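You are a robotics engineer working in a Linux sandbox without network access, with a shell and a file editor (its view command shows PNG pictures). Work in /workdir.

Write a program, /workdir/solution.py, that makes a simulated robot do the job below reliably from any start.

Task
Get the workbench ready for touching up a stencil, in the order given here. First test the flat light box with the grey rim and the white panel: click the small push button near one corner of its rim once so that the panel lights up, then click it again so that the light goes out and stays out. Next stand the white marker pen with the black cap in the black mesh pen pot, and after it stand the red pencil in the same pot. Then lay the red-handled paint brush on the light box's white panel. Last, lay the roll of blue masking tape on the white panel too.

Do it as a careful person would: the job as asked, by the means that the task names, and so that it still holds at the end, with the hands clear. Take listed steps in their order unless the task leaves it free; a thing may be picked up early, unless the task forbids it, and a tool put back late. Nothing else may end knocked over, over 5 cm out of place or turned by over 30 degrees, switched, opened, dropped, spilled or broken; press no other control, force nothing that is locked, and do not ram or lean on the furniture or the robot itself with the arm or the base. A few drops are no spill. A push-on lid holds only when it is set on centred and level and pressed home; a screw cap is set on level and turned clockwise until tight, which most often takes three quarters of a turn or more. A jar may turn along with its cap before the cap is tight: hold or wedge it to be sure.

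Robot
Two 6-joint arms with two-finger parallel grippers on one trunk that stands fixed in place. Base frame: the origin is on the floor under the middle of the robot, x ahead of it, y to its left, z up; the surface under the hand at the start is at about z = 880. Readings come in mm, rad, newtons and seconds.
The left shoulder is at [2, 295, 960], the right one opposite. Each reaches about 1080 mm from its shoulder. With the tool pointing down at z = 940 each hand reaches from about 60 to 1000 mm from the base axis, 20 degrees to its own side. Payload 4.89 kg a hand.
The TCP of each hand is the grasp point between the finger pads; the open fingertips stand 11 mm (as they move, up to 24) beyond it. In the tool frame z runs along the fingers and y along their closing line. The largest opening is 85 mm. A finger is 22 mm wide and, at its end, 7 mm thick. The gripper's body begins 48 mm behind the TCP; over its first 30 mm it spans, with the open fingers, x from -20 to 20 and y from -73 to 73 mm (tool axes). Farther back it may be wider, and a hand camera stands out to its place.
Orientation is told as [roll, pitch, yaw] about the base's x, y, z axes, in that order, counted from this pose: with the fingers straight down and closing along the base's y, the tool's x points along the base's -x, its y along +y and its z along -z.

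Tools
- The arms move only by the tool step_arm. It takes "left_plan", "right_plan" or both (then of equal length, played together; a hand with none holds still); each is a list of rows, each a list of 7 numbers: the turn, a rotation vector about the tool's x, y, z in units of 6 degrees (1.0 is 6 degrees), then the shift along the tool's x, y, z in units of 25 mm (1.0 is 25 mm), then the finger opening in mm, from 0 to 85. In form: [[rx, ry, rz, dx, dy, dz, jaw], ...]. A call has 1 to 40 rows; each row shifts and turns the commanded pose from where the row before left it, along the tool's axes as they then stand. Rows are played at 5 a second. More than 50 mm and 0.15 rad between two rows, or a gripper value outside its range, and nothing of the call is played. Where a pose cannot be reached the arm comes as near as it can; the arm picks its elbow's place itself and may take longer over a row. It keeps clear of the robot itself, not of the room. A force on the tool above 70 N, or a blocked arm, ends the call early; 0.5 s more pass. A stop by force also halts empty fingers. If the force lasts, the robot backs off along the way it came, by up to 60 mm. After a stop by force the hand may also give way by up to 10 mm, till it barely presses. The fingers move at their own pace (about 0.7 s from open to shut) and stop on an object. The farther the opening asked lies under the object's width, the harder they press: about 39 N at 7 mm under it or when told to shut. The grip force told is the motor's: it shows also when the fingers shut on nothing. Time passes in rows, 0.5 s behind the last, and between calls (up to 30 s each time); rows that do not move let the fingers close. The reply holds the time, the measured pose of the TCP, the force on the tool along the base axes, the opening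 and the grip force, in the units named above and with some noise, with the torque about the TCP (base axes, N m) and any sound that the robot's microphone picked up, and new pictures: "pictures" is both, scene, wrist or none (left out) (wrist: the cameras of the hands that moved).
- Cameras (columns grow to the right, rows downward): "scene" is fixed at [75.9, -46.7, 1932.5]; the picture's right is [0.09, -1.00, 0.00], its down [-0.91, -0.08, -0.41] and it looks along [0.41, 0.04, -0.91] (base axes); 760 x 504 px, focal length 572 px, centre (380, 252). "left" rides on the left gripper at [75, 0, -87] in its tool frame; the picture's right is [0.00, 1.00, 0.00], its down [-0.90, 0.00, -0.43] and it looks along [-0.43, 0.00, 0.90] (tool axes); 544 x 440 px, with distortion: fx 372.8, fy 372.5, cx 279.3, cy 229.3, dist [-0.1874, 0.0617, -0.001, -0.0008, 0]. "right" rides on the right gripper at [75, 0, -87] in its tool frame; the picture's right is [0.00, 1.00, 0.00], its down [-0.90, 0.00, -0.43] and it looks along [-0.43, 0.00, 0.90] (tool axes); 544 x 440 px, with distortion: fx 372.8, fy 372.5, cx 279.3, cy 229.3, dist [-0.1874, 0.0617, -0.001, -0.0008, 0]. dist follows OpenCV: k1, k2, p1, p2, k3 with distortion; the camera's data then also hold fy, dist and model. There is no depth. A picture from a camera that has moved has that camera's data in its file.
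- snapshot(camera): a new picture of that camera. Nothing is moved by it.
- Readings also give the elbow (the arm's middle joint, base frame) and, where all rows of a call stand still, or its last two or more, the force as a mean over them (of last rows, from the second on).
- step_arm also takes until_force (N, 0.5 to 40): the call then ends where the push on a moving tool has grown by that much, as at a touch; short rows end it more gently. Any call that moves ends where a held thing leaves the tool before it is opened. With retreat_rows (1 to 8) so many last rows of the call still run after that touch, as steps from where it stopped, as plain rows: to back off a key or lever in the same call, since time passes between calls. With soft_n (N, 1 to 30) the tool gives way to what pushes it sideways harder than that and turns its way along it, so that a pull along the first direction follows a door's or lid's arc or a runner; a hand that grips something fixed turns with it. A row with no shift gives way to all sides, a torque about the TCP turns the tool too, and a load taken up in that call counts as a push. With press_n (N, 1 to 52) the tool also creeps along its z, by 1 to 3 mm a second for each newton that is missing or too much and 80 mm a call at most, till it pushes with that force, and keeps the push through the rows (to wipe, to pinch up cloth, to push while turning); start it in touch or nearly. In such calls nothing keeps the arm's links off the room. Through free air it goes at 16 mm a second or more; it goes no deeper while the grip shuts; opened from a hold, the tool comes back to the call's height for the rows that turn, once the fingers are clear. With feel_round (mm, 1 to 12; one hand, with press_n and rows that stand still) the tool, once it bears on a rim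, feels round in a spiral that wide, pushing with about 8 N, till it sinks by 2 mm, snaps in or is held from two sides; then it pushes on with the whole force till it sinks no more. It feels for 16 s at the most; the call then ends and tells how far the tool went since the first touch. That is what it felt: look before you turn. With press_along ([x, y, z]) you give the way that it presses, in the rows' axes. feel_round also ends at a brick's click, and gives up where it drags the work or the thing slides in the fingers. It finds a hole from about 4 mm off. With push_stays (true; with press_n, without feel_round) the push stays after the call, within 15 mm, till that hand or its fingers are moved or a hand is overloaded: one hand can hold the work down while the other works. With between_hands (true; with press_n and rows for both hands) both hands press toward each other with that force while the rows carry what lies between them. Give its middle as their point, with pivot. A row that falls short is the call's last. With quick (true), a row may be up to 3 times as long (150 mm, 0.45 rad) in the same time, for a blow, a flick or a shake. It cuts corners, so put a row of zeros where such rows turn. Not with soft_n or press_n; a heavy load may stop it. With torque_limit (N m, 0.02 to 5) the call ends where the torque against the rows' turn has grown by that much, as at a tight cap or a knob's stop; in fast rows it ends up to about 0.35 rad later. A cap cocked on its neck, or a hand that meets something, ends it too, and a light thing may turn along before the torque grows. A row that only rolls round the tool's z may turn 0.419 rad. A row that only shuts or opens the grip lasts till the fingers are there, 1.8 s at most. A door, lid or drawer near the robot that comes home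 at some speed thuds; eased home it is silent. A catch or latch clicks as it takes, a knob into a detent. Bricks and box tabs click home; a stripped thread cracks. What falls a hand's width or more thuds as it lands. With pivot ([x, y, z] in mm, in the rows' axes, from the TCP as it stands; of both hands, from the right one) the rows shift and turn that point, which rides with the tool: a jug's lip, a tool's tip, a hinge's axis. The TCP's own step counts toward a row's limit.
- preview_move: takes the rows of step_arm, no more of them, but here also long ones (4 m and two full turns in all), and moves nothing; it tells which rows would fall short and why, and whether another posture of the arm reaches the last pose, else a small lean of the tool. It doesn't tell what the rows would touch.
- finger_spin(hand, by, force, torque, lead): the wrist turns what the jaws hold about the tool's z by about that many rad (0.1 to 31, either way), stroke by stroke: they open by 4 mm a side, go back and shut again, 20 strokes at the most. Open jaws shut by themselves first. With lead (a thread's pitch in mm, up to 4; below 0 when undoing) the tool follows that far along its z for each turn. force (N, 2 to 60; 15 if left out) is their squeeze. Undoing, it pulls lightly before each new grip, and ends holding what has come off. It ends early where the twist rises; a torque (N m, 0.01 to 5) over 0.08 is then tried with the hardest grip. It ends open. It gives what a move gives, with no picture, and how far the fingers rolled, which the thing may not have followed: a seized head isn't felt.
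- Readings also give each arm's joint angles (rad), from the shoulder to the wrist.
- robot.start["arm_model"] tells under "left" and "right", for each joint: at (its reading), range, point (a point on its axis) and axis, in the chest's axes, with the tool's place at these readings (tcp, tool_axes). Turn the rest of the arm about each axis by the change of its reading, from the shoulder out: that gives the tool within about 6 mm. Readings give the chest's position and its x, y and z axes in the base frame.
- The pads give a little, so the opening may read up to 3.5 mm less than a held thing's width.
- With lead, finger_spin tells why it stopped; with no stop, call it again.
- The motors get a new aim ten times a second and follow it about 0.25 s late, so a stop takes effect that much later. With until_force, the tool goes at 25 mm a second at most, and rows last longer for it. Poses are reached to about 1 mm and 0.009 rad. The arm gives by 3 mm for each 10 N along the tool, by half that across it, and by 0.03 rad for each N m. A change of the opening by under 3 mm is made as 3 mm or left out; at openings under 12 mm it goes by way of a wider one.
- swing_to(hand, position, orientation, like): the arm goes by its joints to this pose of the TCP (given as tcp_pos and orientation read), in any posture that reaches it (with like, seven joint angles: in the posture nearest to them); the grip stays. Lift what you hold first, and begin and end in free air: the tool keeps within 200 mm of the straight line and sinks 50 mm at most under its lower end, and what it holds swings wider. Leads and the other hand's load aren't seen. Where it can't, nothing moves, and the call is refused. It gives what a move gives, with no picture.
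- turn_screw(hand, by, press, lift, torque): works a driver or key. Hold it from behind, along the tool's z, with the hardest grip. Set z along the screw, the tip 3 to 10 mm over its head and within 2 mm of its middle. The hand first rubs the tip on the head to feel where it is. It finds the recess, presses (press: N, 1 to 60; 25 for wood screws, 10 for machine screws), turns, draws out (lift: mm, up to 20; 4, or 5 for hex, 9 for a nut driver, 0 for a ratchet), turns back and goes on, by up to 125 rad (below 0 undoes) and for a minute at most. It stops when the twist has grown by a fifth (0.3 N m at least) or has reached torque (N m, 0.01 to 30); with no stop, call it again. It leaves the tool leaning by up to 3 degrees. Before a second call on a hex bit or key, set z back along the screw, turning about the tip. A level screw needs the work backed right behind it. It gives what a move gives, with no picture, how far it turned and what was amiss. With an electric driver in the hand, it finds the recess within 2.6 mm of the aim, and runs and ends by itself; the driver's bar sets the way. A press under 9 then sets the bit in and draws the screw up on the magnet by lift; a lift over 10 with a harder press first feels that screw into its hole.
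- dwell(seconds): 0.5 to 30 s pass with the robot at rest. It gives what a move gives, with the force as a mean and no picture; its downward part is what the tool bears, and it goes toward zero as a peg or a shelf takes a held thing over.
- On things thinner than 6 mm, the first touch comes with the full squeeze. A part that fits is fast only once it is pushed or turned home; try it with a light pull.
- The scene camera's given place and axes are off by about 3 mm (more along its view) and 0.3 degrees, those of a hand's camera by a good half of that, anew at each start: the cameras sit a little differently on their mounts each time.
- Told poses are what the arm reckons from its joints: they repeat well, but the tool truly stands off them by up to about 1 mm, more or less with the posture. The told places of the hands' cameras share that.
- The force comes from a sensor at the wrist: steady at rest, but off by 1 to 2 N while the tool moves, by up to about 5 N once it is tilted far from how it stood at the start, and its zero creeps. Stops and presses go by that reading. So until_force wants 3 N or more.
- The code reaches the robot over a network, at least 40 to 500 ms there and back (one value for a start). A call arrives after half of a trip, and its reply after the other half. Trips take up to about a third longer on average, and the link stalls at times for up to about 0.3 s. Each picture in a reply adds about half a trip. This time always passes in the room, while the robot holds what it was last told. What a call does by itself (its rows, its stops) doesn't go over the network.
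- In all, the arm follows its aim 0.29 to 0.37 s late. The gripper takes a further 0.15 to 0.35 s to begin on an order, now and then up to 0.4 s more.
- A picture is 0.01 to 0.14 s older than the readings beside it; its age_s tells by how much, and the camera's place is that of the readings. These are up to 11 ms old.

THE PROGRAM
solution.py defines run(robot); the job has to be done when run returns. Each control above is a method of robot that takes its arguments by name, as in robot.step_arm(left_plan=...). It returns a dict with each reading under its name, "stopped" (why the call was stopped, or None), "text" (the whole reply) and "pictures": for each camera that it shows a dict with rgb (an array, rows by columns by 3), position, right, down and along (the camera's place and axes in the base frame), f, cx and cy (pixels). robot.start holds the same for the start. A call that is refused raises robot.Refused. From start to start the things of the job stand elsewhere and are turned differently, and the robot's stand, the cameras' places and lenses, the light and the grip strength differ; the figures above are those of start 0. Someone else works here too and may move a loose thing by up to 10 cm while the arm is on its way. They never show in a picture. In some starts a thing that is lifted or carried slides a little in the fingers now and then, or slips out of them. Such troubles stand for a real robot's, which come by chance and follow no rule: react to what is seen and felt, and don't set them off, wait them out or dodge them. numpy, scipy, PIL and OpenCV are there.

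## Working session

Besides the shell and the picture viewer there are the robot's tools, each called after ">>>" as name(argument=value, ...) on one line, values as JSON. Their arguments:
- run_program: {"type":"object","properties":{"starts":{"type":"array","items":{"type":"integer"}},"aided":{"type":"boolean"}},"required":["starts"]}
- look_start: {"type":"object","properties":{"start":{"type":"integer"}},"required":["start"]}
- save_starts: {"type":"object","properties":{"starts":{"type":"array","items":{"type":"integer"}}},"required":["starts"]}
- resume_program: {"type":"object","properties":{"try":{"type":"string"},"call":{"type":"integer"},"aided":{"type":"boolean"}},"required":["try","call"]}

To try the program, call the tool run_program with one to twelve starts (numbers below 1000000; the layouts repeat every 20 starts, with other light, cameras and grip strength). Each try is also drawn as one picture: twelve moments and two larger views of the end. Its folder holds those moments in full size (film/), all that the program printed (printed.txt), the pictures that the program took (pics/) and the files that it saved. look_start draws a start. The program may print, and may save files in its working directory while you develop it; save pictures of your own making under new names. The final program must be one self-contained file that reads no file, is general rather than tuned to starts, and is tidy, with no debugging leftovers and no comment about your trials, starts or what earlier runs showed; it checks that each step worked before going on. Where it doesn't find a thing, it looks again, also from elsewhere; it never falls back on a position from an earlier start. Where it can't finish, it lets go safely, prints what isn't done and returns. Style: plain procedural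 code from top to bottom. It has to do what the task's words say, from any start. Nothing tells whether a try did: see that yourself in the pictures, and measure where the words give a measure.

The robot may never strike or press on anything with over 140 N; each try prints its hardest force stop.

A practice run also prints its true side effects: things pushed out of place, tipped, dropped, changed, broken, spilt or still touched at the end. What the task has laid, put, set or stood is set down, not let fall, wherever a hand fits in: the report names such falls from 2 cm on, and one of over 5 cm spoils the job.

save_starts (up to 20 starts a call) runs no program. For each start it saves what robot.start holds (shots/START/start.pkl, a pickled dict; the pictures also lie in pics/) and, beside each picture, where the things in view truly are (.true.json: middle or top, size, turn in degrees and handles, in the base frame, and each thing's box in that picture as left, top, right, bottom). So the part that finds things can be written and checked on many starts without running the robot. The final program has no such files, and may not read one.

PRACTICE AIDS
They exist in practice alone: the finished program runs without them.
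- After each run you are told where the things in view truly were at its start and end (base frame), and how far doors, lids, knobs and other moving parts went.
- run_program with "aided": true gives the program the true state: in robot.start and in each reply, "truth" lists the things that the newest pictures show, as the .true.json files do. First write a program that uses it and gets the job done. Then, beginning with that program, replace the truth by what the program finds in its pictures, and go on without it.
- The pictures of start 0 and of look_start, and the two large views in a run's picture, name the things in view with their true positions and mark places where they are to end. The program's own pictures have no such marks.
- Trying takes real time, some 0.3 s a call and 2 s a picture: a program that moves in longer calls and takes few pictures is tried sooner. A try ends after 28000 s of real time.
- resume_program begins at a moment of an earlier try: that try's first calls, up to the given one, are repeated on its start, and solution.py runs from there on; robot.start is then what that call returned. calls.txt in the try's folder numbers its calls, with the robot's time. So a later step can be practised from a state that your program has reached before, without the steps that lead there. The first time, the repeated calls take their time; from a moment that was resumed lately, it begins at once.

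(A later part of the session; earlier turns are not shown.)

>>> run_program(starts=[400,401,402,403,404,405,406,407,408,409])

```text
start 400: the program ran to its end; ended at 403 s after 155 calls; force stops 0; side effects: none; picture: runs/032_start400/film.png
truly, at the start (base frame, mm): light box power button middle [770.0, 55.0, 902.0], slid to -0.0 (shut 0.0, open 2.0); black marker middle [398.0, 5.0, 888.0], turned 90.0 degrees; pen pot middle [408.0, 91.0, 929.0], turned 87.0 degrees; pencil middle [306.0, -275.0, 884.0], turned 6.0 degrees; paint brush middle [273.0, -28.0, 888.0], turned -105.0 degrees; light box top top [621.0, -110.0, 902.0], turned 90.0 degrees; masking tape middle [274.0, 208.0, 906.0], turned 73.0 degrees; iron heat dial middle [540.0, 235.0, 967.0], turned to 0.0 degrees (shut 0.0, open 270.0); light box middle [630.0, -110.0, 891.0], turned 90.0 degrees; marker cap middle [448.0, 5.0, 888.0], turned 90.0 degrees; iron middle [555.0, 235.0, 964.0], turned 180.0 degrees
truly, at the end (base frame, mm): light box power button middle [770.0, 55.0, 902.0], slid to -0.0 (shut 0.0, open 2.0); black marker middle [424.0, 90.0, 945.0], turned 10.0 degrees; pen pot middle [408.0, 91.0, 929.0], turned 87.0 degrees; pencil middle [422.0, 101.0, 956.0], turned 13.0 degrees; paint brush middle [573.0, -152.0, 910.0], turned -91.0 degrees; light box top top [621.0, -110.0, 902.0], turned 90.0 degrees; masking tape middle [669.0, -10.0, 914.0], turned 74.0 degrees; iron heat dial middle [541.0, 236.0, 967.0], turned to 0.0 degrees (shut 0.0, open 270.0); mixing cup middle [345.0, 450.0, 928.0], turned 90.0 degrees; iron middle [556.0, 236.0, 964.0], turned 179.0 degrees; iron cord middle [573.0, 289.0, 902.0]; heat gun switch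 middle [609.0, 444.0, 932.0], slid to -0.0 (shut 0.0, open 12.0); marker cap middle [441.0, 88.0, 993.0], turned 10.0 degrees; heat gun middle [606.0, 506.0, 911.0], turned 90.0 degrees; ceramic iron rest middle [555.0, 235.0, 884.0], turned 90.0 degrees; stirring stick middle [270.0, 450.0, 882.0], turned 90.0 degrees
truly, parts that move: light box power button slides from 0 (shut) to 2 (open) mm: -0 at the start, -0 to 2 on the way, -0 at the end; iron heat dial turns from 0 (shut) to 270 (open) degrees: 0 at the start, 0 to 0 on the way, 0 at the end; heat gun switch slides from 0 (shut) to 12 (open) mm: -0 at the start, -0 to -0 on the way, -0 at the end; kitchen scale tare button slides from 0 (shut) to 2 (open) mm: -0 at the start, -0 to -0 on the way, -0 at the end
All steps are done.

start 401: the program ran to its end; ended at 328 s after 137 calls; force stops 0; side effects: none; picture: runs/032_start401/film.png
truly, at the start (base frame, mm): light box power button middle [820.0, -45.0, 902.0], slid to -0.0 (shut 0.0, open 2.0); black marker middle [448.0, -95.0, 888.0], turned 90.0 degrees; pen pot middle [430.0, 10.0, 929.0], turned 90.0 degrees; pencil middle [461.0, -283.0, 884.0], turned 111.0 degrees; paint brush middle [340.0, -150.0, 888.0], turned 90.0 degrees; light box top top [671.0, -210.0, 902.0], turned 90.0 degrees; masking tape middle [324.0, 108.0, 906.0], turned 73.0 degrees; iron heat dial middle [590.0, 135.0, 967.0], turned to 0.0 degrees (shut 0.0, open 270.0); iron middle [605.0, 135.0, 964.0], turned 180.0 degrees; marker cap middle [498.0, -95.0, 888.0], turned 90.0 degrees; ceramic iron rest middle [605.0, 135.0, 884.0], turned 90.0 degrees; mixing cup middle [395.0, 350.0, 928.0], turned 90.0 degrees; iron cord middle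 [620.0, 195.0, 901.0]; tub of green ink middle [775.0, -420.0, 1471.0], turned -90.0 degrees
truly, at the end (base frame, mm): light box power button middle [820.0, -45.0, 902.0], slid to -0.0 (shut 0.0, open 2.0); black marker middle [445.0, 10.0, 945.0], turned 10.0 degrees; pen pot middle [430.0, 10.0, 929.0], turned 90.0 degrees; pencil middle [413.0, 20.0, 957.0], turned -175.0 degrees; paint brush middle [619.0, -255.0, 910.0], turned 90.0 degrees; light box top top [671.0, -210.0, 902.0], turned 90.0 degrees; masking tape middle [715.0, -110.0, 914.0], turned 86.0 degrees; mixing cup middle [395.0, 350.0, 928.0], turned 90.0 degrees; stirring stick middle [320.0, 350.0, 882.0], turned 90.0 degrees; kitchen scale tare button middle [339.0, 475.0, 899.0], slid to -0.0 (shut 0.0, open 2.0); heat gun middle [656.0, 406.0, 911.0], turned 90.0 degrees; kitchen scale middle [425.0, 530.0, 889.0], turned -90.0 degrees; heat gun switch middle [659.0, 344.0, 932.0], slid to -0.0 (shut 0.0, open 12.0); iron heat dial middle [592.0, 137.0, 967.0], turned to 0.0 degrees (shut 0.0, open 270.0); iron cord middle [619.0, 193.0, 901.0]; iron middle [607.0, 137.0, 964.0], turned 179.0 degrees
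truly, parts that move: light box power button slides from 0 (shut) to 2 (open) mm: -0 at the start, -0 to 2 on the way, -0 at the end; iron heat dial turns from 0 (shut) to 270 (open) degrees: 0 at the start, 0 to 0 on the way, 0 at the end; kitchen scale tare button slides from 0 (shut) to 2 (open) mm: -0 at the start, -0 to -0 on the way, -0 at the end; heat gun switch slides from 0 (shut) to 12 (open) mm: -0 at the start, -0 to -0 on the way, -0 at the end
All steps are done.

start 402: the program ran to its end; ended at 329 s after 129 calls; force stops 0; side effects: none; picture: runs/032_start402/film.png
truly, at the start (base frame, mm): light box power button middle [770.0, 55.0, 902.0], slid to -0.0 (shut 0.0, open 2.0); black marker middle [398.0, 5.0, 888.0], turned 90.0 degrees; pen pot middle [400.0, 90.0, 929.0], turned -21.0 degrees; pencil middle [397.0, -223.0, 884.0], turned 84.0 degrees; paint brush middle [280.0, -37.0, 888.0], turned 98.0 degrees; light box top top [621.0, -110.0, 902.0], turned 90.0 degrees; masking tape middle [274.0, 208.0, 906.0], turned 73.0 degrees; iron heat dial middle [540.0, 235.0, 967.0], turned to 0.0 degrees (shut 0.0, open 270.0); iron middle [555.0, 235.0, 964.0], turned 180.0 degrees; ceramic iron rest middle [555.0, 235.0, 884.0], turned 90.0 degrees; iron cord middle [570.0, 295.0, 901.0]; marker cap middle [448.0, 5.0, 888.0], turned 90.0 degrees; iron plug middle [838.0, 210.0, 1060.0], turned -90.0 degrees; mixing cup middle [345.0, 450.0, 928.0], turned 90.0 degrees; light box middle [630.0, -110.0, 891.0], turned 90.0 degrees
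truly, at the end (base frame, mm): light box power button middle [770.0, 55.0, 902.0], slid to -0.0 (shut 0.0, open 2.0); black marker middle [386.0, 91.0, 945.0], turned 59.0 degrees; pen pot middle [372.0, 100.0, 929.0], turned -19.0 degrees; pencil middle [385.0, 111.0, 956.0], turned -170.0 degrees; paint brush middle [574.0, -156.0, 910.0], turned 91.0 degrees; light box top top [621.0, -110.0, 902.0], turned 90.0 degrees; masking tape middle [670.0, -11.0, 914.0], turned 74.0 degrees; iron heat dial middle [541.0, 236.0, 967.0], turned to 0.0 degrees (shut 0.0, open 270.0); mixing cup middle [345.0, 450.0, 928.0], turned 90.0 degrees; iron middle [556.0, 236.0, 964.0], turned 179.0 degrees; iron cord middle [569.0, 284.0, 906.0]; marker cap middle [403.0, 91.0, 993.0], turned 59.0 degrees; heat gun switch middle [609.0, 444.0, 932.0], slid to -0.0 (shut 0.0, open 12.0); heat gun middle [606.0, 506.0, 911.0], turned 90.0 degrees; ceramic iron rest middle [555.0, 235.0, 884.0], turned 90.0 degrees; stirring stick middle [270.0, 450.0, 882.0], turned 90.0 degrees
truly, parts that move: light box power button slides from 0 (shut) to 2 (open) mm: -0 at the start, -0 to 2 on the way, -0 at the end; iron heat dial turns from 0 (shut) to 270 (open) degrees: 0 at the start, 0 to 0 on the way, 0 at the end; heat gun switch slides from 0 (shut) to 12 (open) mm: -0 at the start, -0 to -0 on the way, -0 at the end; kitchen scale tare button slides from 0 (shut) to 2 (open) mm: -0 at the start, -0 to -0 on the way, -0 at the end
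All steps are done.

start 403: the program ran to its end; ended at 558 s after 230 calls; force stops 0; side effects: iron was pushed out of place; iron cord was pushed out of place; picture: runs/032_start403/film.png
truly, at the start (base frame, mm): light box power button middle [820.0, 105.0, 902.0], slid to -0.0 (shut 0.0, open 2.0); black marker middle [448.0, 55.0, 888.0], turned 90.0 degrees; pen pot middle [348.0, 144.0, 929.0], turned -98.0 degrees; pencil middle [420.0, -180.0, 884.0], turned 90.0 degrees; paint brush middle [347.0, -91.0, 888.0], turned -81.0 degrees; light box top top [671.0, -60.0, 902.0], turned 90.0 degrees; masking tape middle [324.0, 258.0, 906.0], turned 73.0 degrees; marker cap middle [498.0, 55.0, 888.0], turned 90.0 degrees; light box middle [680.0, -60.0, 891.0], turned 90.0 degrees; iron heat dial middle [590.0, 285.0, 967.0], turned to 0.0 degrees (shut 0.0, open 270.0)
truly, at the end (base frame, mm): light box power button middle [837.0, 98.0, 902.0], slid to -0.0 (shut 0.0, open 2.0); black marker middle [329.0, 70.0, 946.0], turned 51.0 degrees; pen pot middle [327.0, 89.0, 929.0], turned -23.0 degrees; pencil middle [388.0, 87.0, 884.0], turned 132.0 degrees; paint brush middle [628.0, -100.0, 910.0], turned -89.0 degrees; light box top top [681.0, -61.0, 902.0], turned 88.0 degrees; masking tape middle [690.0, 41.0, 919.0], turned 71.0 degrees; iron heat dial middle [433.0, 161.0, 962.0], turned to 0.0 degrees (shut 0.0, open 270.0); mixing cup middle [395.0, 500.0, 928.0], turned 90.0 degrees; iron middle [426.0, 174.0, 958.0], turned -65.0 degrees; stirring stick middle [320.0, 500.0, 882.0], turned 90.0 degrees; ceramic iron rest middle [605.0, 285.0, 884.0], turned 90.0 degrees; marker cap middle [338.0, 59.0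, 994.0], turned 51.0 degrees; spare black shirt panel middle [579.0, -485.0, 880.0], its own corners [[843.0, -686.0, 880.0], [848.0, -288.0, 880.0], [314.0, -313.0, 880.0], [314.0, -650.0, 880.0]], 100% lying open; heat gun switch middle [659.0, 494.0, 932.0], slid to -0.0 (shut 0.0, open 12.0); heat gun middle [656.0, 556.0, 911.0], turned 90.0 degrees
truly, parts that move: light box power button slides from 0 (shut) to 2 (open) mm: -0 at the start, -0 to 2 on the way, -0 at the end; iron heat dial turns from 0 (shut) to 270 (open) degrees: 0 at the start, 0 to 0 on the way, 0 at the end; heat gun switch slides from 0 (shut) to 12 (open) mm: -0 at the start, -0 to -0 on the way, -0 at the end; kitchen scale tare button slides from 0 (shut) to 2 (open) mm: -0 at the start, -0 to -0 on the way, -0 at the end
Not done: stand the pencil in the pot.

start 404: the program ran to its end; ended at 268 s after 114 calls; force stops 0; side effects: none; picture: runs/032_start404/film.png
truly, at the start (base frame, mm): light box power button middle [770.0, 55.0, 902.0], slid to -0.0 (shut 0.0, open 2.0); black marker middle [398.0, 5.0, 888.0], turned 90.0 degrees; pen pot middle [380.0, 110.0, 929.0], turned 90.0 degrees; pencil middle [389.0, -193.0, 884.0], turned -128.0 degrees; paint brush middle [290.0, -50.0, 888.0], turned 90.0 degrees; light box top top [621.0, -110.0, 902.0], turned 90.0 degrees; masking tape middle [274.0, 208.0, 906.0], turned 73.0 degrees; iron heat dial middle [540.0, 235.0, 967.0], turned to 0.0 degrees (shut 0.0, open 270.0); iron middle [555.0, 236.0, 964.0], turned 180.0 degrees; iron cord middle [570.0, 296.0, 901.0]; ceramic iron rest middle [555.0, 235.0, 884.0], turned 90.0 degrees; iron plug middle [838.0, 210.0, 1060.0], turned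 -90.0 degrees; heat gun switch middle [608.0, 444.0, 932.0], slid to -0.0 (shut 0.0, open 12.0); marker cap middle [448.0, 5.0, 888.0], turned 90.0 degrees; heat gun middle [606.0, 507.0, 911.0], turned 90.0 degrees; light box middle [630.0, -110.0, 891.0], turned 90.0 degrees
truly, at the end (base frame, mm): light box power button middle [770.0, 55.0, 902.0], slid to -0.0 (shut 0.0, open 2.0); black marker middle [395.0, 111.0, 945.0], turned -5.0 degrees; pen pot middle [380.0, 110.0, 929.0], turned 90.0 degrees; pencil middle [393.0, 99.0, 955.0], turned 167.0 degrees; paint brush middle [573.0, -151.0, 910.0], turned 91.0 degrees; light box top top [621.0, -110.0, 902.0], turned 90.0 degrees; masking tape middle [668.0, -10.0, 914.0], turned 74.0 degrees; iron heat dial middle [540.0, 236.0, 967.0], turned to 0.0 degrees (shut 0.0, open 270.0); mixing cup middle [345.0, 450.0, 928.0], turned 90.0 degrees; iron middle [555.0, 236.0, 964.0], turned 180.0 degrees; iron cord middle [559.0, 290.0, 902.0]; marker cap middle [412.0, 107.0, 992.0], turned -5.0 degrees; heat gun switch middle [608.0, 444.0, 932.0], slid to -0.0 (shut 0.0, open 12.0); heat gun middle [606.0, 507.0, 911.0], turned 90.0 degrees; ceramic iron rest middle [555.0, 235.0, 884.0], turned 90.0 degrees; stirring stick middle [270.0, 450.0, 882.0], turned 90.0 degrees
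truly, parts that move: light box power button slides from 0 (shut) to 2 (open) mm: -0 at the start, -0 to 1.5 on the way, -0 at the end; iron heat dial turns from 0 (shut) to 270 (open) degrees: 0 at the start, 0 to 0 on the way, 0 at the end; heat gun switch slides from 0 (shut) to 12 (open) mm: -0 at the start, -0 to -0 on the way, -0 at the end; kitchen scale tare button slides from 0 (shut) to 2 (open) mm: -0 at the start, -0 to -0 on the way, -0 at the end
All steps are done.

start 405: the program ran to its end; ended at 291 s after 112 calls; force stops 0; side effects: none; picture: runs/032_start405/film.png
truly, at the start (base frame, mm): light box power button middle [720.0, 105.0, 902.0], slid to -0.0 (shut 0.0, open 2.0); black marker middle [348.0, 55.0, 888.0], turned 90.0 degrees; pen pot middle [304.0, 128.0, 929.0], turned -165.0 degrees; pencil middle [307.0, -61.0, 884.0], turned 105.0 degrees; paint brush middle [218.0, -75.0, 888.0], turned -83.0 degrees; light box top top [571.0, -60.0, 902.0], turned 90.0 degrees; masking tape middle [223.0, 263.0, 906.0], turned 72.0 degrees; iron heat dial middle [490.0, 285.0, 967.0], turned to 0.0 degrees (shut 0.0, open 270.0); tub of green ink middle [675.0, -270.0, 1471.0], turned -90.0 degrees; iron middle [505.0, 285.0, 964.0], turned 180.0 degrees; marker cap middle [398.0, 55.0, 888.0], turned 90.0 degrees; light box middle [580.0, -60.0, 891.0], turned 90.0 degrees; tub of black ink middle [675.0, -385.0, 1471.0], turned -90.0 degrees
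truly, at the end (base frame, mm): light box power button middle [720.0, 105.0, 902.0], slid to -0.0 (shut 0.0, open 2.0); black marker middle [319.0, 134.0, 945.0], turned 23.0 degrees; pen pot middle [304.0, 128.0, 929.0], turned -165.0 degrees; pencil middle [319.0, 122.0, 955.0], turned -176.0 degrees; paint brush middle [525.0, -101.0, 910.0], turned -89.0 degrees; light box top top [571.0, -60.0, 902.0], turned 90.0 degrees; masking tape middle [621.0, 39.0, 914.0], turned 75.0 degrees; iron heat dial middle [490.0, 285.0, 967.0], turned to 0.0 degrees (shut 0.0, open 270.0); iron middle [505.0, 285.0, 964.0], turned 180.0 degrees; iron cord middle [517.0, 339.0, 905.0]; marker cap middle [335.0, 138.0, 993.0], turned 23.0 degrees; ceramic iron rest middle [505.0, 285.0, 884.0], turned 90.0 degrees; mixing cup middle [295.0, 500.0, 928.0], turned 90.0 degrees; spare black shirt panel middle [479.0, -485.0, 880.0], its own corners [[743.0, -686.0, 880.0], [748.0, -288.0, 880.0], [214.0, -313.0, 880.0], [214.0, -650.0, 880.0]], 100% lying open; heat gun middle [556.0, 556.0, 911.0], turned 90.0 degrees; stirring stick middle [220.0, 500.0, 882.0], turned 90.0 degrees
truly, parts that move: light box power button slides from 0 (shut) to 2 (open) mm: -0 at the start, -0 to 1.1 on the way, -0 at the end; iron heat dial turns from 0 (shut) to 270 (open) degrees: 0 at the start, 0 to 0 on the way, 0 at the end; heat gun switch slides from 0 (shut) to 12 (open) mm: -0 at the start, -0 to -0 on the way, -0 at the end
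All steps are done.

start 406: the program ran to its end; ended at 286 s after 118 calls; force stops 0; side effects: none; picture: runs/032_start406/film.png
truly, at the start (base frame, mm): light box power button middle [770.0, 55.0, 902.0], slid to -0.0 (shut 0.0, open 2.0); black marker middle [398.0, 5.0, 888.0], turned 90.0 degrees; pen pot middle [380.0, 110.0, 929.0], turned 90.0 degrees; pencil middle [391.0, -158.0, 884.0], turned -74.0 degrees; paint brush middle [280.0, -137.0, 888.0], turned -91.0 degrees; light box top top [621.0, -110.0, 902.0], turned 90.0 degrees; masking tape middle [274.0, 208.0, 906.0], turned 73.0 degrees; iron heat dial middle [540.0, 235.0, 967.0], turned to 0.0 degrees (shut 0.0, open 270.0); iron middle [555.0, 236.0, 964.0], turned 180.0 degrees; iron cord middle [570.0, 296.0, 901.0]; ceramic iron rest middle [555.0, 235.0, 884.0], turned 90.0 degrees; funnel middle [725.0, 210.0, 1492.0], turned -90.0 degrees; iron plug middle [838.0, 210.0, 1060.0], turned -90.0 degrees; kitchen timer middle [725.0, 350.0, 1447.0], turned -90.0 degrees; heat gun switch middle [608.0, 444.0, 932.0], slid to -0.0 (shut 0.0, open 12.0); marker cap middle [448.0, 5.0, 888.0], turned 90.0 degrees
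truly, at the end (base frame, mm): light box power button middle [770.0, 55.0, 902.0], slid to -0.0 (shut 0.0, open 2.0); black marker middle [395.0, 116.0, 945.0], turned 27.0 degrees; pen pot middle [380.0, 110.0, 929.0], turned 90.0 degrees; pencil middle [395.0, 105.0, 955.0], turned 178.0 degrees; paint brush middle [557.0, -139.0, 910.0], turned -92.0 degrees; light box top top [621.0, -110.0, 902.0], turned 90.0 degrees; masking tape middle [637.0, -7.0, 914.0], turned 72.0 degrees; iron heat dial middle [542.0, 237.0, 967.0], turned to 0.0 degrees (shut 0.0, open 270.0); mixing cup middle [345.0, 450.0, 928.0], turned 90.0 degrees; marker cap middle [411.0, 120.0, 993.0], turned 27.0 degrees; iron cord middle [558.0, 290.0, 905.0]; iron middle [557.0, 236.0, 964.0], turned 179.0 degrees; heat gun middle [606.0, 507.0, 911.0], turned 90.0 degrees; ceramic iron rest middle [555.0, 235.0, 884.0], turned 90.0 degrees; stirring stick middle [270.0, 450.0, 882.0], turned 90.0 degrees; spare black shirt panel middle [529.0, -535.0, 880.0], its own corners [[793.0, -735.0, 880.0], [798.0, -337.0, 880.0], [264.0, -363.0, 880.0], [264.0, -700.0, 880.0]], 100% lying open
truly, parts that move: light box power button slides from 0 (shut) to 2 (open) mm: -0 at the start, -0 to 2 on the way, -0 at the end; iron heat dial turns from 0 (shut) to 270 (open) degrees: 0 at the start, 0 to 0 on the way, 0 at the end; heat gun switch slides from 0 (shut) to 12 (open) mm: -0 at the start, -0 to -0 on the way, -0 at the end; kitchen scale tare button slides from 0 (shut) to 2 (open) mm: -0 at the start, -0 to -0 on the way, -0 at the end
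All steps are done.

start 407: the program ran to its end; ended at 272 s after 114 calls; force stops 0; side effects: none; picture: runs/032_start407/film.png
truly, at the start (base frame, mm): light box power button middle [820.0, -45.0, 902.0], slid to -0.0 (shut 0.0, open 2.0); black marker middle [448.0, -95.0, 888.0], turned 90.0 degrees; pen pot middle [430.0, -25.0, 929.0], turned -97.0 degrees; pencil middle [382.0, -367.0, 884.0], turned 6.0 degrees; paint brush middle [303.0, -92.0, 888.0], turned 83.0 degrees; light box top top [671.0, -210.0, 902.0], turned 90.0 degrees; masking tape middle [327.0, 101.0, 903.0], turned 77.0 degrees; iron heat dial middle [590.0, 136.0, 967.0], turned to 0.0 degrees (shut 0.0, open 270.0); iron middle [605.0, 136.0, 964.0], turned 180.0 degrees; marker cap middle [498.0, -95.0, 888.0], turned 90.0 degrees; mixing cup middle [395.0, 350.0, 928.0], turned 90.0 degrees; ceramic iron rest middle [605.0, 135.0, 884.0], turned 90.0 degrees; funnel middle [775.0, 110.0, 1492.0], turned -90.0 degrees; iron cord middle [619.0, 194.0, 901.0]
truly, at the end (base frame, mm): light box power button middle [820.0, -45.0, 902.0], slid to -0.0 (shut 0.0, open 2.0); black marker middle [444.0, -34.0, 946.0], turned -7.0 degrees; pen pot middle [430.0, -25.0, 929.0], turned -97.0 degrees; pencil middle [448.0, -23.0, 956.0], turned -16.0 degrees; paint brush middle [622.0, -257.0, 910.0], turned 91.0 degrees; light box top top [671.0, -210.0, 902.0], turned 90.0 degrees; masking tape middle [715.0, -110.0, 914.0], turned 45.0 degrees; mixing cup middle [395.0, 350.0, 928.0], turned 90.0 degrees; stirring stick middle [320.0, 350.0, 882.0], turned 90.0 degrees; kitchen scale tare button middle [339.0, 475.0, 899.0], slid to -0.0 (shut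 0.0, open 2.0); heat gun middle [656.0, 407.0, 911.0], turned 90.0 degrees; kitchen scale middle [425.0, 530.0, 889.0], turned -90.0 degrees; heat gun switch middle [658.0, 344.0, 932.0], slid to -0.0 (shut 0.0, open 12.0); iron heat dial middle [593.0, 139.0, 967.0], turned to 0.0 degrees (shut 0.0, open 270.0); marker cap middle [459.0, -39.0, 994.0], turned -7.0 degrees; iron cord middle [616.0, 186.0, 908.0]
truly, parts that move: light box power button slides from 0 (shut) to 2 (open) mm: -0 at the start, -0 to 2 on the way, -0 at the end; iron heat dial turns from 0 (shut) to 270 (open) degrees: 0 at the start, 0 to 0 on the way, 0 at the end; kitchen scale tare button slides from 0 (shut) to 2 (open) mm: -0 at the start, -0 to -0 on the way, -0 at the end; heat gun switch slides from 0 (shut) to 12 (open) mm: -0 at the start, -0 to -0 on the way, -0 at the end
All steps are done.

start 408: the program ran to its end; ended at 305 s after 116 calls; force stops 0; side effects: none; picture: runs/032_start408/film.png
truly, at the start (base frame, mm): light box power button middle [720.0, 5.0, 902.0], slid to -0.0 (shut 0.0, open 2.0); black marker middle [348.0, -45.0, 888.0], turned 90.0 degrees; pen pot middle [330.0, 60.0, 929.0], turned 90.0 degrees; pencil middle [191.0, -178.0, 884.0], turned -87.0 degrees; paint brush middle [271.0, -196.0, 888.0], turned -85.0 degrees; light box top top [571.0, -160.0, 902.0], turned 90.0 degrees; masking tape middle [224.0, 158.0, 906.0], turned 73.0 degrees; tub of green ink middle [675.0, -370.0, 1471.0], turned -90.0 degrees; tub of black ink middle [675.0, -485.0, 1471.0], turned -90.0 degrees; iron heat dial middle [490.0, 185.0, 967.0], turned to 0.0 degrees (shut 0.0, open 270.0); lid middle [675.0, -485.0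, 1511.0], turned -90.0 degrees; iron middle [505.0, 185.0, 964.0], turned 180.0 degrees; tub of yellow ink middle [675.0, -600.0, 1471.0], turned -90.0 degrees; light box middle [580.0, -160.0, 891.0], turned 90.0 degrees; marker cap middle [398.0, -45.0, 888.0], turned 90.0 degrees; ceramic iron rest middle [505.0, 185.0, 884.0], turned 90.0 degrees
truly, at the end (base frame, mm): light box power button middle [720.0, 5.0, 902.0], slid to -0.0 (shut 0.0, open 2.0); black marker middle [346.0, 55.0, 945.0], turned 9.0 degrees; pen pot middle [330.0, 60.0, 929.0], turned 90.0 degrees; pencil middle [344.0, 66.0, 955.0], turned -162.0 degrees; paint brush middle [528.0, -206.0, 910.0], turned -90.0 degrees; light box top top [571.0, -160.0, 902.0], turned 90.0 degrees; masking tape middle [622.0, -64.0, 914.0], turned 71.0 degrees; iron heat dial middle [491.0, 186.0, 967.0], turned to 0.0 degrees (shut 0.0, open 270.0); heat gun switch middle [559.0, 394.0, 932.0], slid to -0.0 (shut 0.0, open 12.0); mixing cup middle [295.0, 400.0, 928.0], turned 90.0 degrees; heat gun middle [556.0, 456.0, 911.0], turned 90.0 degrees; iron cord middle [528.0, 235.0, 905.0]; iron middle [506.0, 186.0, 964.0], turned 179.0 degrees; ceramic iron rest middle [505.0, 185.0, 884.0], turned 90.0 degrees; steel plate for the heat gun middle [552.0, 470.0, 881.0], turned 90.0 degrees; stirring stick middle [220.0, 400.0, 882.0], turned 90.0 degrees
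truly, parts that move: light box power button slides from 0 (shut) to 2 (open) mm: -0 at the start, -0 to 2 on the way, -0 at the end; iron heat dial turns from 0 (shut) to 270 (open) degrees: 0 at the start, 0 to 0 on the way, 0 at the end; heat gun switch slides from 0 (shut) to 12 (open) mm: -0 at the start, -0 to -0 on the way, -0 at the end; kitchen scale tare button slides from 0 (shut) to 2 (open) mm: -0 at the start, -0 to -0 on the way, -0 at the end
All steps are done.

start 409: the program ran to its end; ended at 280 s after 112 calls; force stops 0; side effects: none; picture: runs/032_start409/film.png
truly, at the start (base frame, mm): light box power button middle [720.0, 105.0, 902.0], slid to -0.0 (shut 0.0, open 2.0); black marker middle [348.0, 55.0, 888.0], turned 90.0 degrees; pen pot middle [271.0, 138.0, 929.0], turned 90.0 degrees; pencil middle [370.0, -89.0, 884.0], turned 98.0 degrees; paint brush middle [229.0, -49.0, 888.0], turned -83.0 degrees; light box top top [571.0, -60.0, 902.0], turned 90.0 degrees; masking tape middle [223.0, 263.0, 906.0], turned 72.0 degrees; iron heat dial middle [490.0, 285.0, 967.0], turned to 0.0 degrees (shut 0.0, open 270.0); funnel middle [675.0, 260.0, 1492.0], turned -90.0 degrees; light box middle [580.0, -60.0, 891.0], turned 90.0 degrees; kitchen timer middle [675.0, 400.0, 1447.0], turned -90.0 degrees; iron middle [505.0, 285.0, 964.0], turned 180.0 degrees; marker cap middle [398.0, 55.0, 888.0], turned 90.0 degrees; measuring jug middle [675.0, 70.0, 1502.0], turned -90.0 degrees; iron cord middle [521.0, 347.0, 901.0]; ceramic iron rest middle [505.0, 285.0, 884.0], turned 90.0 degrees
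truly, at the end (base frame, mm): light box power button middle [720.0, 105.0, 902.0], slid to -0.0 (shut 0.0, open 2.0); black marker middle [288.0, 137.0, 945.0], turned 12.0 degrees; pen pot middle [271.0, 138.0, 929.0], turned 90.0 degrees; pencil middle [287.0, 150.0, 957.0], turned 177.0 degrees; paint brush middle [522.0, -102.0, 910.0], turned -90.0 degrees; light box top top [571.0, -60.0, 902.0], turned 90.0 degrees; masking tape middle [619.0, 40.0, 914.0], turned 55.0 degrees; iron heat dial middle [491.0, 286.0, 967.0], turned to 0.0 degrees (shut 0.0, open 270.0); iron middle [506.0, 286.0, 964.0], turned 180.0 degrees; iron cord middle [522.0, 341.0, 902.0]; ceramic iron rest middle [505.0, 285.0, 884.0], turned 90.0 degrees; marker cap middle [304.0, 137.0, 993.0], turned 12.0 degrees; mixing cup middle [295.0, 500.0, 928.0], turned 90.0 degrees; spare black shirt panel middle [479.0, -485.0, 880.0], its own corners [[743.0, -686.0, 880.0], [748.0, -288.0, 880.0], [214.0, -313.0, 880.0], [214.0, -650.0, 880.0]], 100% lying open; heat gun middle [556.0, 556.0, 911.0], turned 90.0 degrees; stirring stick middle [220.0, 500.0, 882.0], turned 90.0 degrees
truly, parts that move: light box power button slides from 0 (shut) to 2 (open) mm: -0 at the start, -0 to 2 on the way, -0 at the end; iron heat dial turns from 0 (shut) to 270 (open) degrees: 0 at the start, 0 to 0 on the way, 0 at the end; heat gun switch slides from 0 (shut) to 12 (open) mm: -0 at the start, -0 to -0 on the way, -0 at the end
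All steps are done.
```

View /workdir/runs/032_start403/film.png

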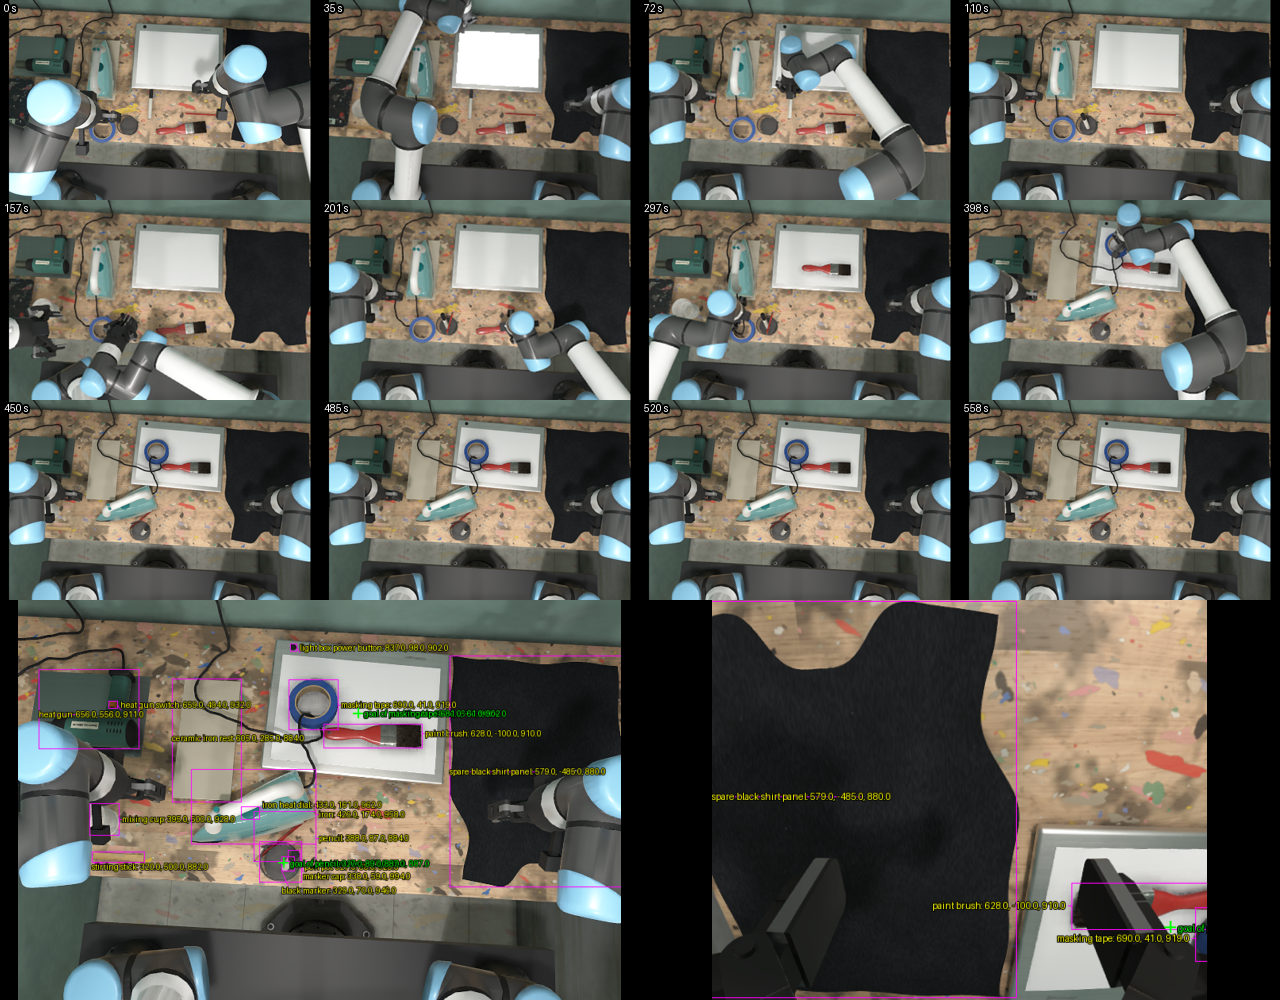

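```bash
cd /workdir && ls runs/032_start403 runs/032_start403/pics | head -120; cut -c1-220 runs/032_start403/calls.txt | sed -n 85,175p
```

```text
runs/032_start403:
calls.txt
film
film.png
pics
printed.txt
solution.py

runs/032_start403/pics:
000_left.json
000_left.png
000_right.json
000_right.png
000_scene.json
000_scene.png
004_scene.json
004_scene.png
005_scene.json
005_scene.png
008_left.json
008_left.png
014_left.json
014_left.png
021_left.json
021_left.png
024_scene.json
024_scene.png
027_right.json
027_right.png
032_right.json
032_right.png
041_left.json
041_left.png
048_left.json
048_left.png
056_scene.json
056_scene.png
057_scene.json
057_scene.png
060_right.json
060_right.png
065_right.json
065_right.png
076_left.json
076_left.png
082_left.json
082_left.png
090_scene.json
090_scene.png
091_scene.json
091_scene.png
093_right.json
093_right.png
098_right.json
098_right.png
109_scene.json
109_scene.png
112_right.json
112_right.png
114_scene.json
114_scene.png
116_left.json
116_left.png
118_left.json
118_left.png
123_left.json
123_left.png
147_left.json
147_left.png
149_left.json
149_left.png
151_left.json
151_left.png
156_left.json
156_left.png
180_left.json
180_left.png
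183_left.json
183_left.png
185_scene.json
185_scene.png
187_right.json
187_right.png
191_right.json
191_right.png
205_scene.json
205_scene.png
208_right.json
208_right.png
210_scene.json
210_scene.png
211_scene.json
211_scene.png
213_left.json
213_left.png
216_right.json
216_right.png
219_left.json
219_left.png
223_right.json
223_right.png
226_scene.json
226_scene.png
228_left.json
228_left.png
230_scene.json
230_scene.png
233_left.json
233_left.png
235_scene.json
235_scene.png
237_left.json
237_left.png
239_scene.json
239_scene.png
241_left.json
241_left.png
243_scene.json
243_scene.png
245_left.json
85 213.1 s snapshot
86 216.3 s step_arm
87 218.6 s step_arm
88 218.7 s snapshot
89 223.0 s step_arm
90 223.2 s snapshot
91 228.6 s step_arm
92 228.8 s snapshot
93 232.2 s step_arm
94 232.4 s snapshot
95 234.4 s step_arm
96 236.0 s step_arm
97 240.6 s step_arm
98 240.8 s snapshot
99 242.9 s step_arm
100 245.1 s step_arm
101 253.9 s step_arm
102 256.9 s step_arm
103 258.5 s step_arm
104 259.8 s step_arm
105 261.4 s step_arm
106 263.6 s step_arm
107 265.2 s step_arm
108 267.4 s step_arm
109 269.0 s step_arm
110 271.2 s step_arm
111 272.9 s step_arm
112 273.9 s step_arm
113 275.5 s step_arm
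114 277.9 s step_arm
115 281.7 s step_arm
116 284.1 s step_arm
117 285.9 s step_arm
118 287.3 s step_arm
119 287.5 s snapshot
120 290.3 s step_arm
121 290.5 s snapshot
122 293.1 s step_arm
123 293.2 s snapshot
124 295.0 s step_arm
125 296.6 s step_arm
126 301.3 s step_arm
127 301.4 s snapshot
128 303.5 s step_arm
129 305.7 s step_arm
130 314.5 s step_arm
131 317.3 s step_arm
132 318.9 s step_arm
133 319.9 s step_arm
134 321.6 s step_arm
135 323.8 s step_arm
136 325.4 s step_arm
137 327.6 s step_arm
138 329.2 s step_arm
139 331.5 s step_arm
140 333.1 s step_arm
141 334.1 s step_arm
142 335.7 s step_arm
143 338.1 s step_arm
144 339.2 s step_arm
145 341.1 s step_arm
146 343.8 s step_arm
147 345.6 s step_arm
148 346.6 s step_arm
149 346.9 s snapshot
150 349.5 s step_arm
151 349.6 s snapshot
152 353.2 s step_arm
153 353.4 s snapshot
154 361.8 s step_arm
155 362.0 s snapshot
156 363.9 s step_arm
157 365.5 s step_arm
158 370.1 s step_arm
159 370.3 s snapshot
160 372.3 s step_arm
161 374.8 s step_arm
162 383.6 s step_arm
163 386.4 s step_arm
164 388.0 s step_arm
165 398.1 s step_arm
166 399.1 s step_arm
167 401.9 s step_arm
168 403.7 s step_arm
169 405.6 s step_arm
170 407.2 s step_arm
171 407.4 s snapshot
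172 410.4 s step_arm
173 412.6 s step_arm
174 412.8 s snapshot
175 417.2 s step_arm
```

```bash
cd /workdir && python3 - <<'E'
import cv2,numpy as np
d='runs/032_start403/pics/'
n=['116_left','118_left','123_left','147_left','151_left','156_left','180_left','183_left','187_right','191_right','208_right']
ims=[]
for k in n:
    im=cv2.imread(d+k+'.png'); im=cv2.resize(im,(460,372)); cv2.putText(im,k,(5,20),0,0.7,(0,255,255),2); ims.append(im)
im=cv2.imread(d+'185_scene.png')[150:400,130:440]; ims.append(cv2.resize(im,(460,372)))
cv2.imwrite('/tmp/a.png',np.vstack([np.hstack(ims[i:i+4]) for i in (0,4,8)]))
E
ls dev; cat dev/z_dev.py | head -80
```

```text
a_motion.py
a_motion_v1.py
aided_v1.py
b_truth.py
b_vision.py
b_vision_v1.py
base0.py
build.sh
c_job.py
crop.py
data.py
ed.py
errs.py
final_v2.py
final_v3.py
final_v4.py
glow.py
gripcall.py
lg.sh
lightsheet.py
m0.png
m1.png
m2.png
m3.png
m4.png
mont.py
odd.sh
ov.py
pk.py
rep.py
s.png
s2.png
sheet.py
shelf.py
t2.py
t3.py
t4.py
t_empty.py
t_glow.py
t_glow2.py
t_held.py
t_moved.py
t_plan.py
t_pot.py
t_thick.py
t_vis.py
v_base.py
x_drop.py
x_fast.py
x_from.py
x_lift.py
x_tape.py
xb.sh
xs.py
z_dev.py


TRUE = {"marker": "black marker", "pencil": "pencil", "brush": "paint brush", "tape": "masking tape", "pot": "pen pot", "box": "light box top", "iron": "iron", "button": "light box power button"}  # DEV


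def trace(hand, goal):  # DEV
    now = state["now"]  # DEV
    p, R = hand_pose(hand)  # DEV
    heard = [l for l in now["text"].split("\n") if l.startswith("heard")]  # DEV
    log("  t%.0f" % now["time"], hand[0], p.round(1), "err", (p - goal[0]).round(1), "F", now[hand + "_wrist_force"], "jaw", now[hand + "_opening"], now[hand + "_grasp_force"], *heard, (now["stopped"] or "")[:110])  # DEV


def log(*a):  # DEV
    with open("log.txt", "a") as f:  # DEV
        print(*a, file=f)  # DEV


def keep(camera, reply):  # DEV
    import pickle  # DEV
    state["n"] = state.get("n", 0) + 1  # DEV
    state["T"] = {t["name"]: t for t in reply.get("truth") or []}  # DEV
    picture = dict(reply["pictures"][camera])  # DEV
    picture["png"] = cv2.imencode(".png", picture.pop("rgb"))[1]  # DEV
    pickle.dump(dict(camera=camera, picture=picture, truth=state["T"], now={k: v for k, v in state["now"].items() if k not in ("pictures", "truth")}, seen=dict(seen), state={k: state[k] for k in ("held", "tint", "standing", "jaw")}), open("v%03d.pkl" % state["n"], "wb"))  # DEV
    log("PIC", state["n"], camera)  # DEV


def report(camera, name, fit, tag=""):  # DEV
    t, error = state.get("T", {}).get(TRUE[name]), ""  # DEV
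    if t and fit:  # DEV
        c = np.array(t["top"]) + [9, 0, 0] if name == "box" else np.array(t["centre"], float)  # DEV
        error = "ERR %s tilt %s/%.0f" % ((fit[0] - c - (4 * fit[1] if name == "marker" else 0)).round(0)[:2 if name in ("pot", "iron") else 3], t.get("tilt"), np.degrees(np.arccos(abs(fit[1][2]))))  # DEV
    log("    see", camera, name, tag, state.get("fit"), fit and (fit[0].round(0).tolist(), fit[1].round(2).tolist()), error)  # DEV


def spy(hand, tag):  # DEV
    if "truth" not in state["robot"].start or not state["held"][hand]:  # DEV
        return  # DEV
    snapshot(hand)  # DEV
    held, (p, R) = state["held"][hand], hand_pose(hand)  # DEV
    t = state["T"].get(TRUE[held["name"]])  # DEV
    log("SPY", tag, held["name"], t and ((R.T @ (np.array(t["centre"]) - p) - held["middle"]).round(1), t.get("tilt")))  # DEV
```

View /tmp/a.png

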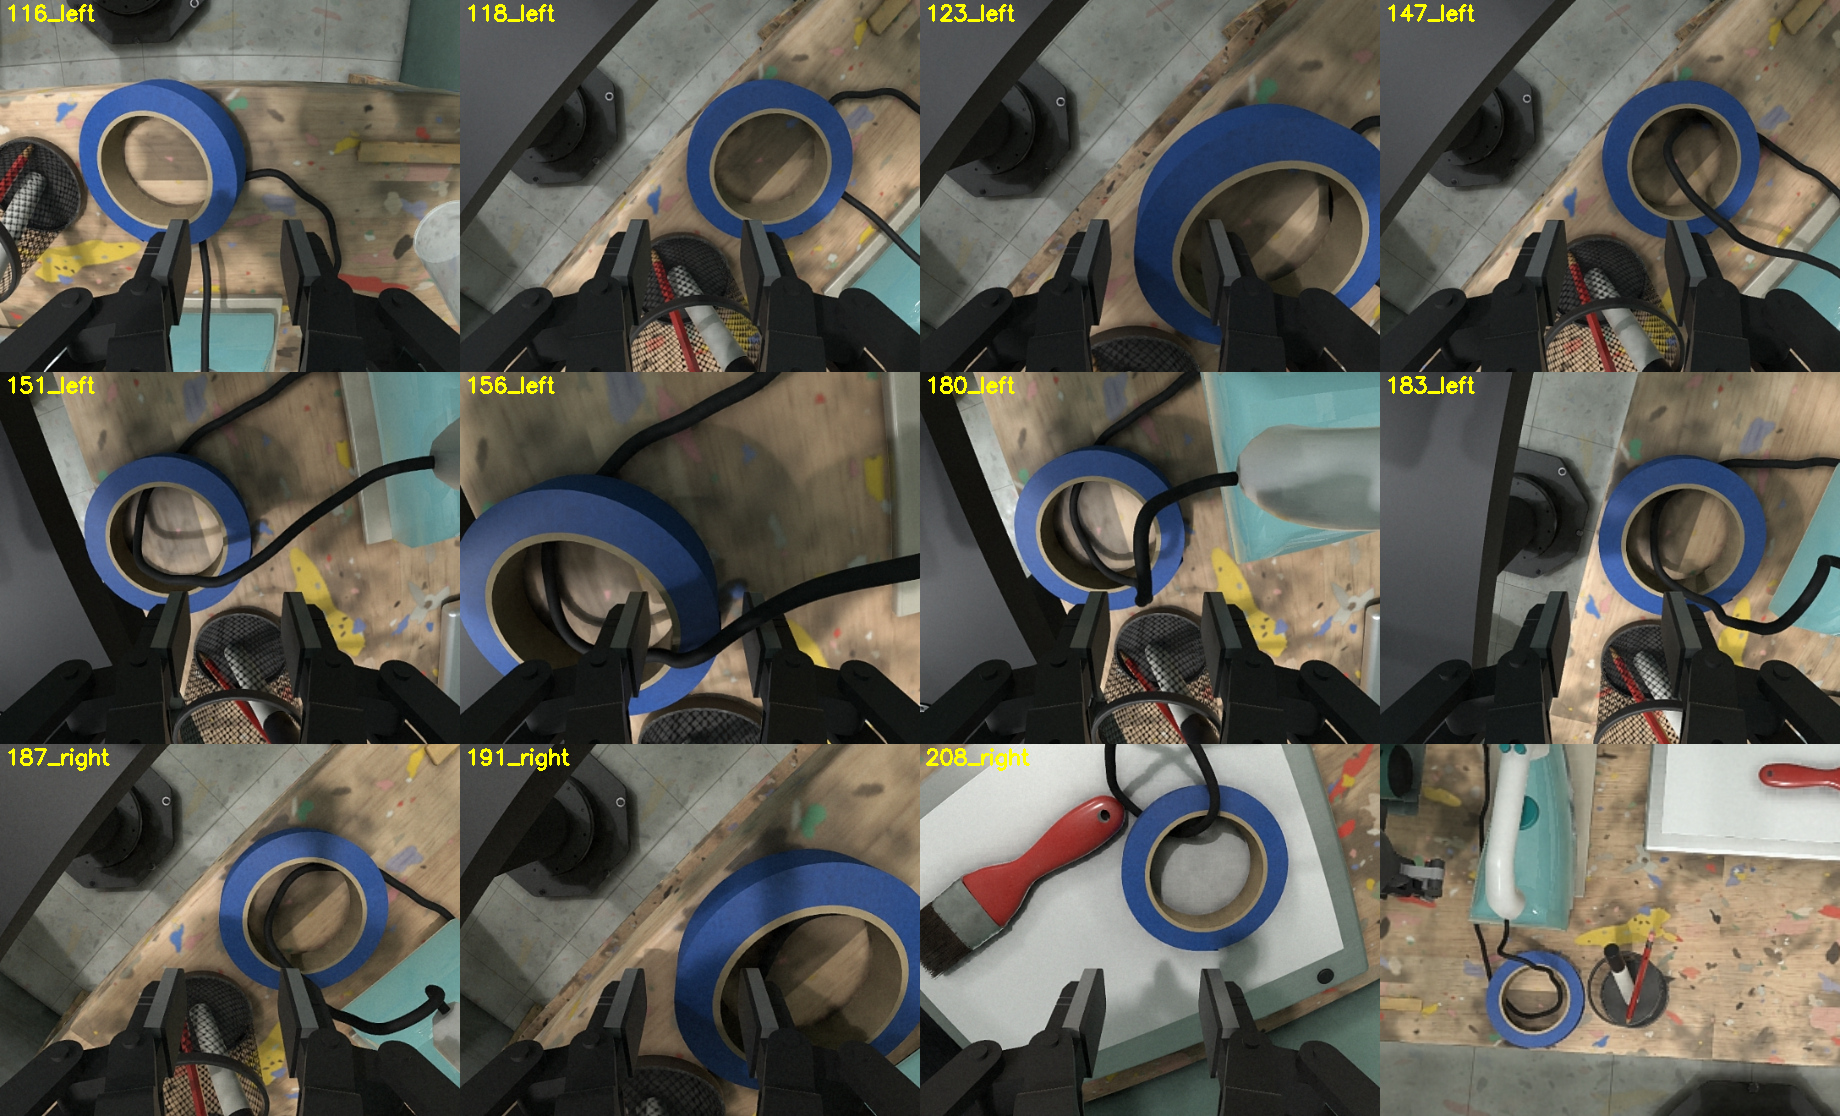

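```bash
cd /workdir && cat dev/xb.sh dev/x_from.py dev/x_lift.py dev/x_tape.py dev/x_fast.py dev/build.sh; ls runs | wc -l; ls -d runs/*/log.txt | wc -l; df -h . | tail -1
```

```text
#!/bin/bash
cd /workdir
cat dev/a_motion.py dev/b_vision.py dev/c_job.py dev/z_dev.py $1 > solution.py
echo "$2" >> solution.py


_run = run


def run(robot):
    """practice: begin at a later step"""
    global test_light, bring
    real = bring
    test_light = lambda: True
    def bring(name):
        if name in SKIP:
            SKIP.remove(name)
            if name in PENS:
                "pot" in seen or locate("pot"); stands_in_pot(name)
            return True
        return real(name)
    start = dict(robot.start)
    start["pictures"] = robot.snapshot(camera="scene")["pictures"]
    class Proxy:
        def __getattr__(self, k):
            return start if k == "start" else getattr(robot, k)
    _run(Proxy())


def run(robot):
    seen.clear()
    state.update({"robot": robot, "now": robot.start, "jaw": {"left": 0.0, "right": 85.0}, "held": dict.fromkeys(SIDE),
                  "tint": dict.fromkeys(["scene", *SIDE], np.ones(3)), "standing": set(), "missed": [], "ruled out": {}})
    survey(snapshot("scene"))
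    p, R = hand_pose("left")
    seen["pot"] = (np.array([400., 90, 880]), heading(0))
    print(aim_camera("right", p + [0, 60, 50], 330, (55, 45, 35), across=np.array([0, 1., 0])))
    snapshot("right")
    for k in range(NSTEP):
        p = p + RISE * UP
        for _ in range(3):
            stop = move("left", p, R, step=3)
            if stop:
                print("stop", stop[:200])
            else:
                break
        state["now"] = robot.dwell(seconds=0.6)
        snapshot("right")
        print(int(hand_pose("left")[0][2]), state["now"]["left_wrist_force"], state["now"]["left_wrist_torque"], state["now"]["left_opening"], state["T"].get("iron", {}).get("centre"))


def run(robot):
    seen.clear()
    state.update(robot=robot, now=robot.start, jaw={"left": 85, "right": 85}, load={"left": None, "right": None})
    for hand in SIDE:
        assert park(hand)
    look("scene", list(NAMES))
    m,d=seen["tape"]
    t=np.radians(58); hd=heading(np.radians(80))
    R=tool_axes(-UP,np.sin(t)*hd-np.cos(t)*UP)
    state["jaw"]["right"]=85
    print(travel("right", np.array([*(m-hd*150)[:2],965.]), R))
    look("right",[])
    along=unit(np.cross(d,heading(np.radians(85))))
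    along=-heading(0); along=unit(along-d*(along@d))
    wall=m+np.cross(d,along)*47*np.sign(np.cross(d,along)[1])
    p=wall+d*(12.5-20+23.9); Rt=tool_axes(along,-d)
    state["jaw"]["left"]=40
    assert travel("left",p+70*d,Rt,["tape"])
    move("left",p,Rt,step=5,until_force=5)
    set_jaw("left",0)
    look("right",[])
    for k in range(8):
        shift("left",15*UP,step=3)
        robot.dwell(seconds=1); state["now"]=robot.dwell(seconds=1)
        print(k,state["now"]["left_wrist_force"],state["now"]["left_wrist_torque"],state["now"]["left_opening"])
        look("right",[]); print(state["T"].get("masking tape"),state["T"].get("iron cord",{}).get("corners"))


def run(robot):
    seen.clear()
    state.update({"robot": robot, "now": robot.start, "jaw": {"left": 0.0, "right": 85.0}, "held": dict.fromkeys(SIDE),
                  "tint": dict.fromkeys(["scene", *SIDE], np.ones(3)), "standing": set(), "missed": [], "ruled out": {}})
    p, R = hand_pose("left")
    for _ in range(4):
        stop = move("left", p + 150 * UP, R, step=STEP)
        print(hand_pose("left")[0].round(), state["now"]["left_wrist_force"], state["now"]["left_opening"], (stop or "")[:90])
        if not stop:
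            break
    print(force_at_rest("left"))
    snapshot("scene")
    print([(k, state["T"].get(k, {}).get("centre"), state["T"].get(k, {}).get("tilt")) for k in ("iron", "masking tape")])
#!/bin/bash
cd /workdir
if [ "$1" = final ]; then cat dev/a_motion.py dev/b_vision.py dev/c_job.py | grep -v '# DEV$' > solution.py
else cat dev/a_motion.py dev/b_vision.py dev/c_job.py dev/z_dev.py > solution.py; fi
python3 -c "import ast;ast.parse(open('solution.py').read())" && wc -l solution.py
142
110
/dev/vda        252G  4.8G   77G   6% /
```

```bash
cd /workdir && ls -d runs/*/log.txt | sed 's/_start.*//' | uniq -c; f=$(ls runs/026*/log.txt 2>/dev/null | head -1); echo $f; tail -70 $f | cut -c1-200
```

```text
      8 runs/004
      1 runs/005
      2 runs/006
      2 runs/007
      1 runs/008
      6 runs/009
      1 runs/010
      1 runs/011
      8 runs/012
     12 runs/013
     12 runs/014
      1 runs/015
      8 runs/016
      1 runs/017
      1 runs/018
      1 runs/019
     10 runs/020
      1 runs/021
      8 runs/022
     10 runs/023
      1 runs/024
      1 runs/025
      1 runs/026
     10 runs/028
      1 runs/030
      1 runs/031
runs/026_start114/log.txt
  t246 l [ 227.6  100.4 1057.2] err [ 0.7  0.1 -0.7] F [-0.2, 0.9, -0.7] jaw 16.3 29.7 
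  t247 l [ 227.6  100.4 1057. ] err [ 0.   0.  -0.2] F [-0.5, 0.9, -0.8] jaw 16.3 30.0 
PIC 1 scene
```

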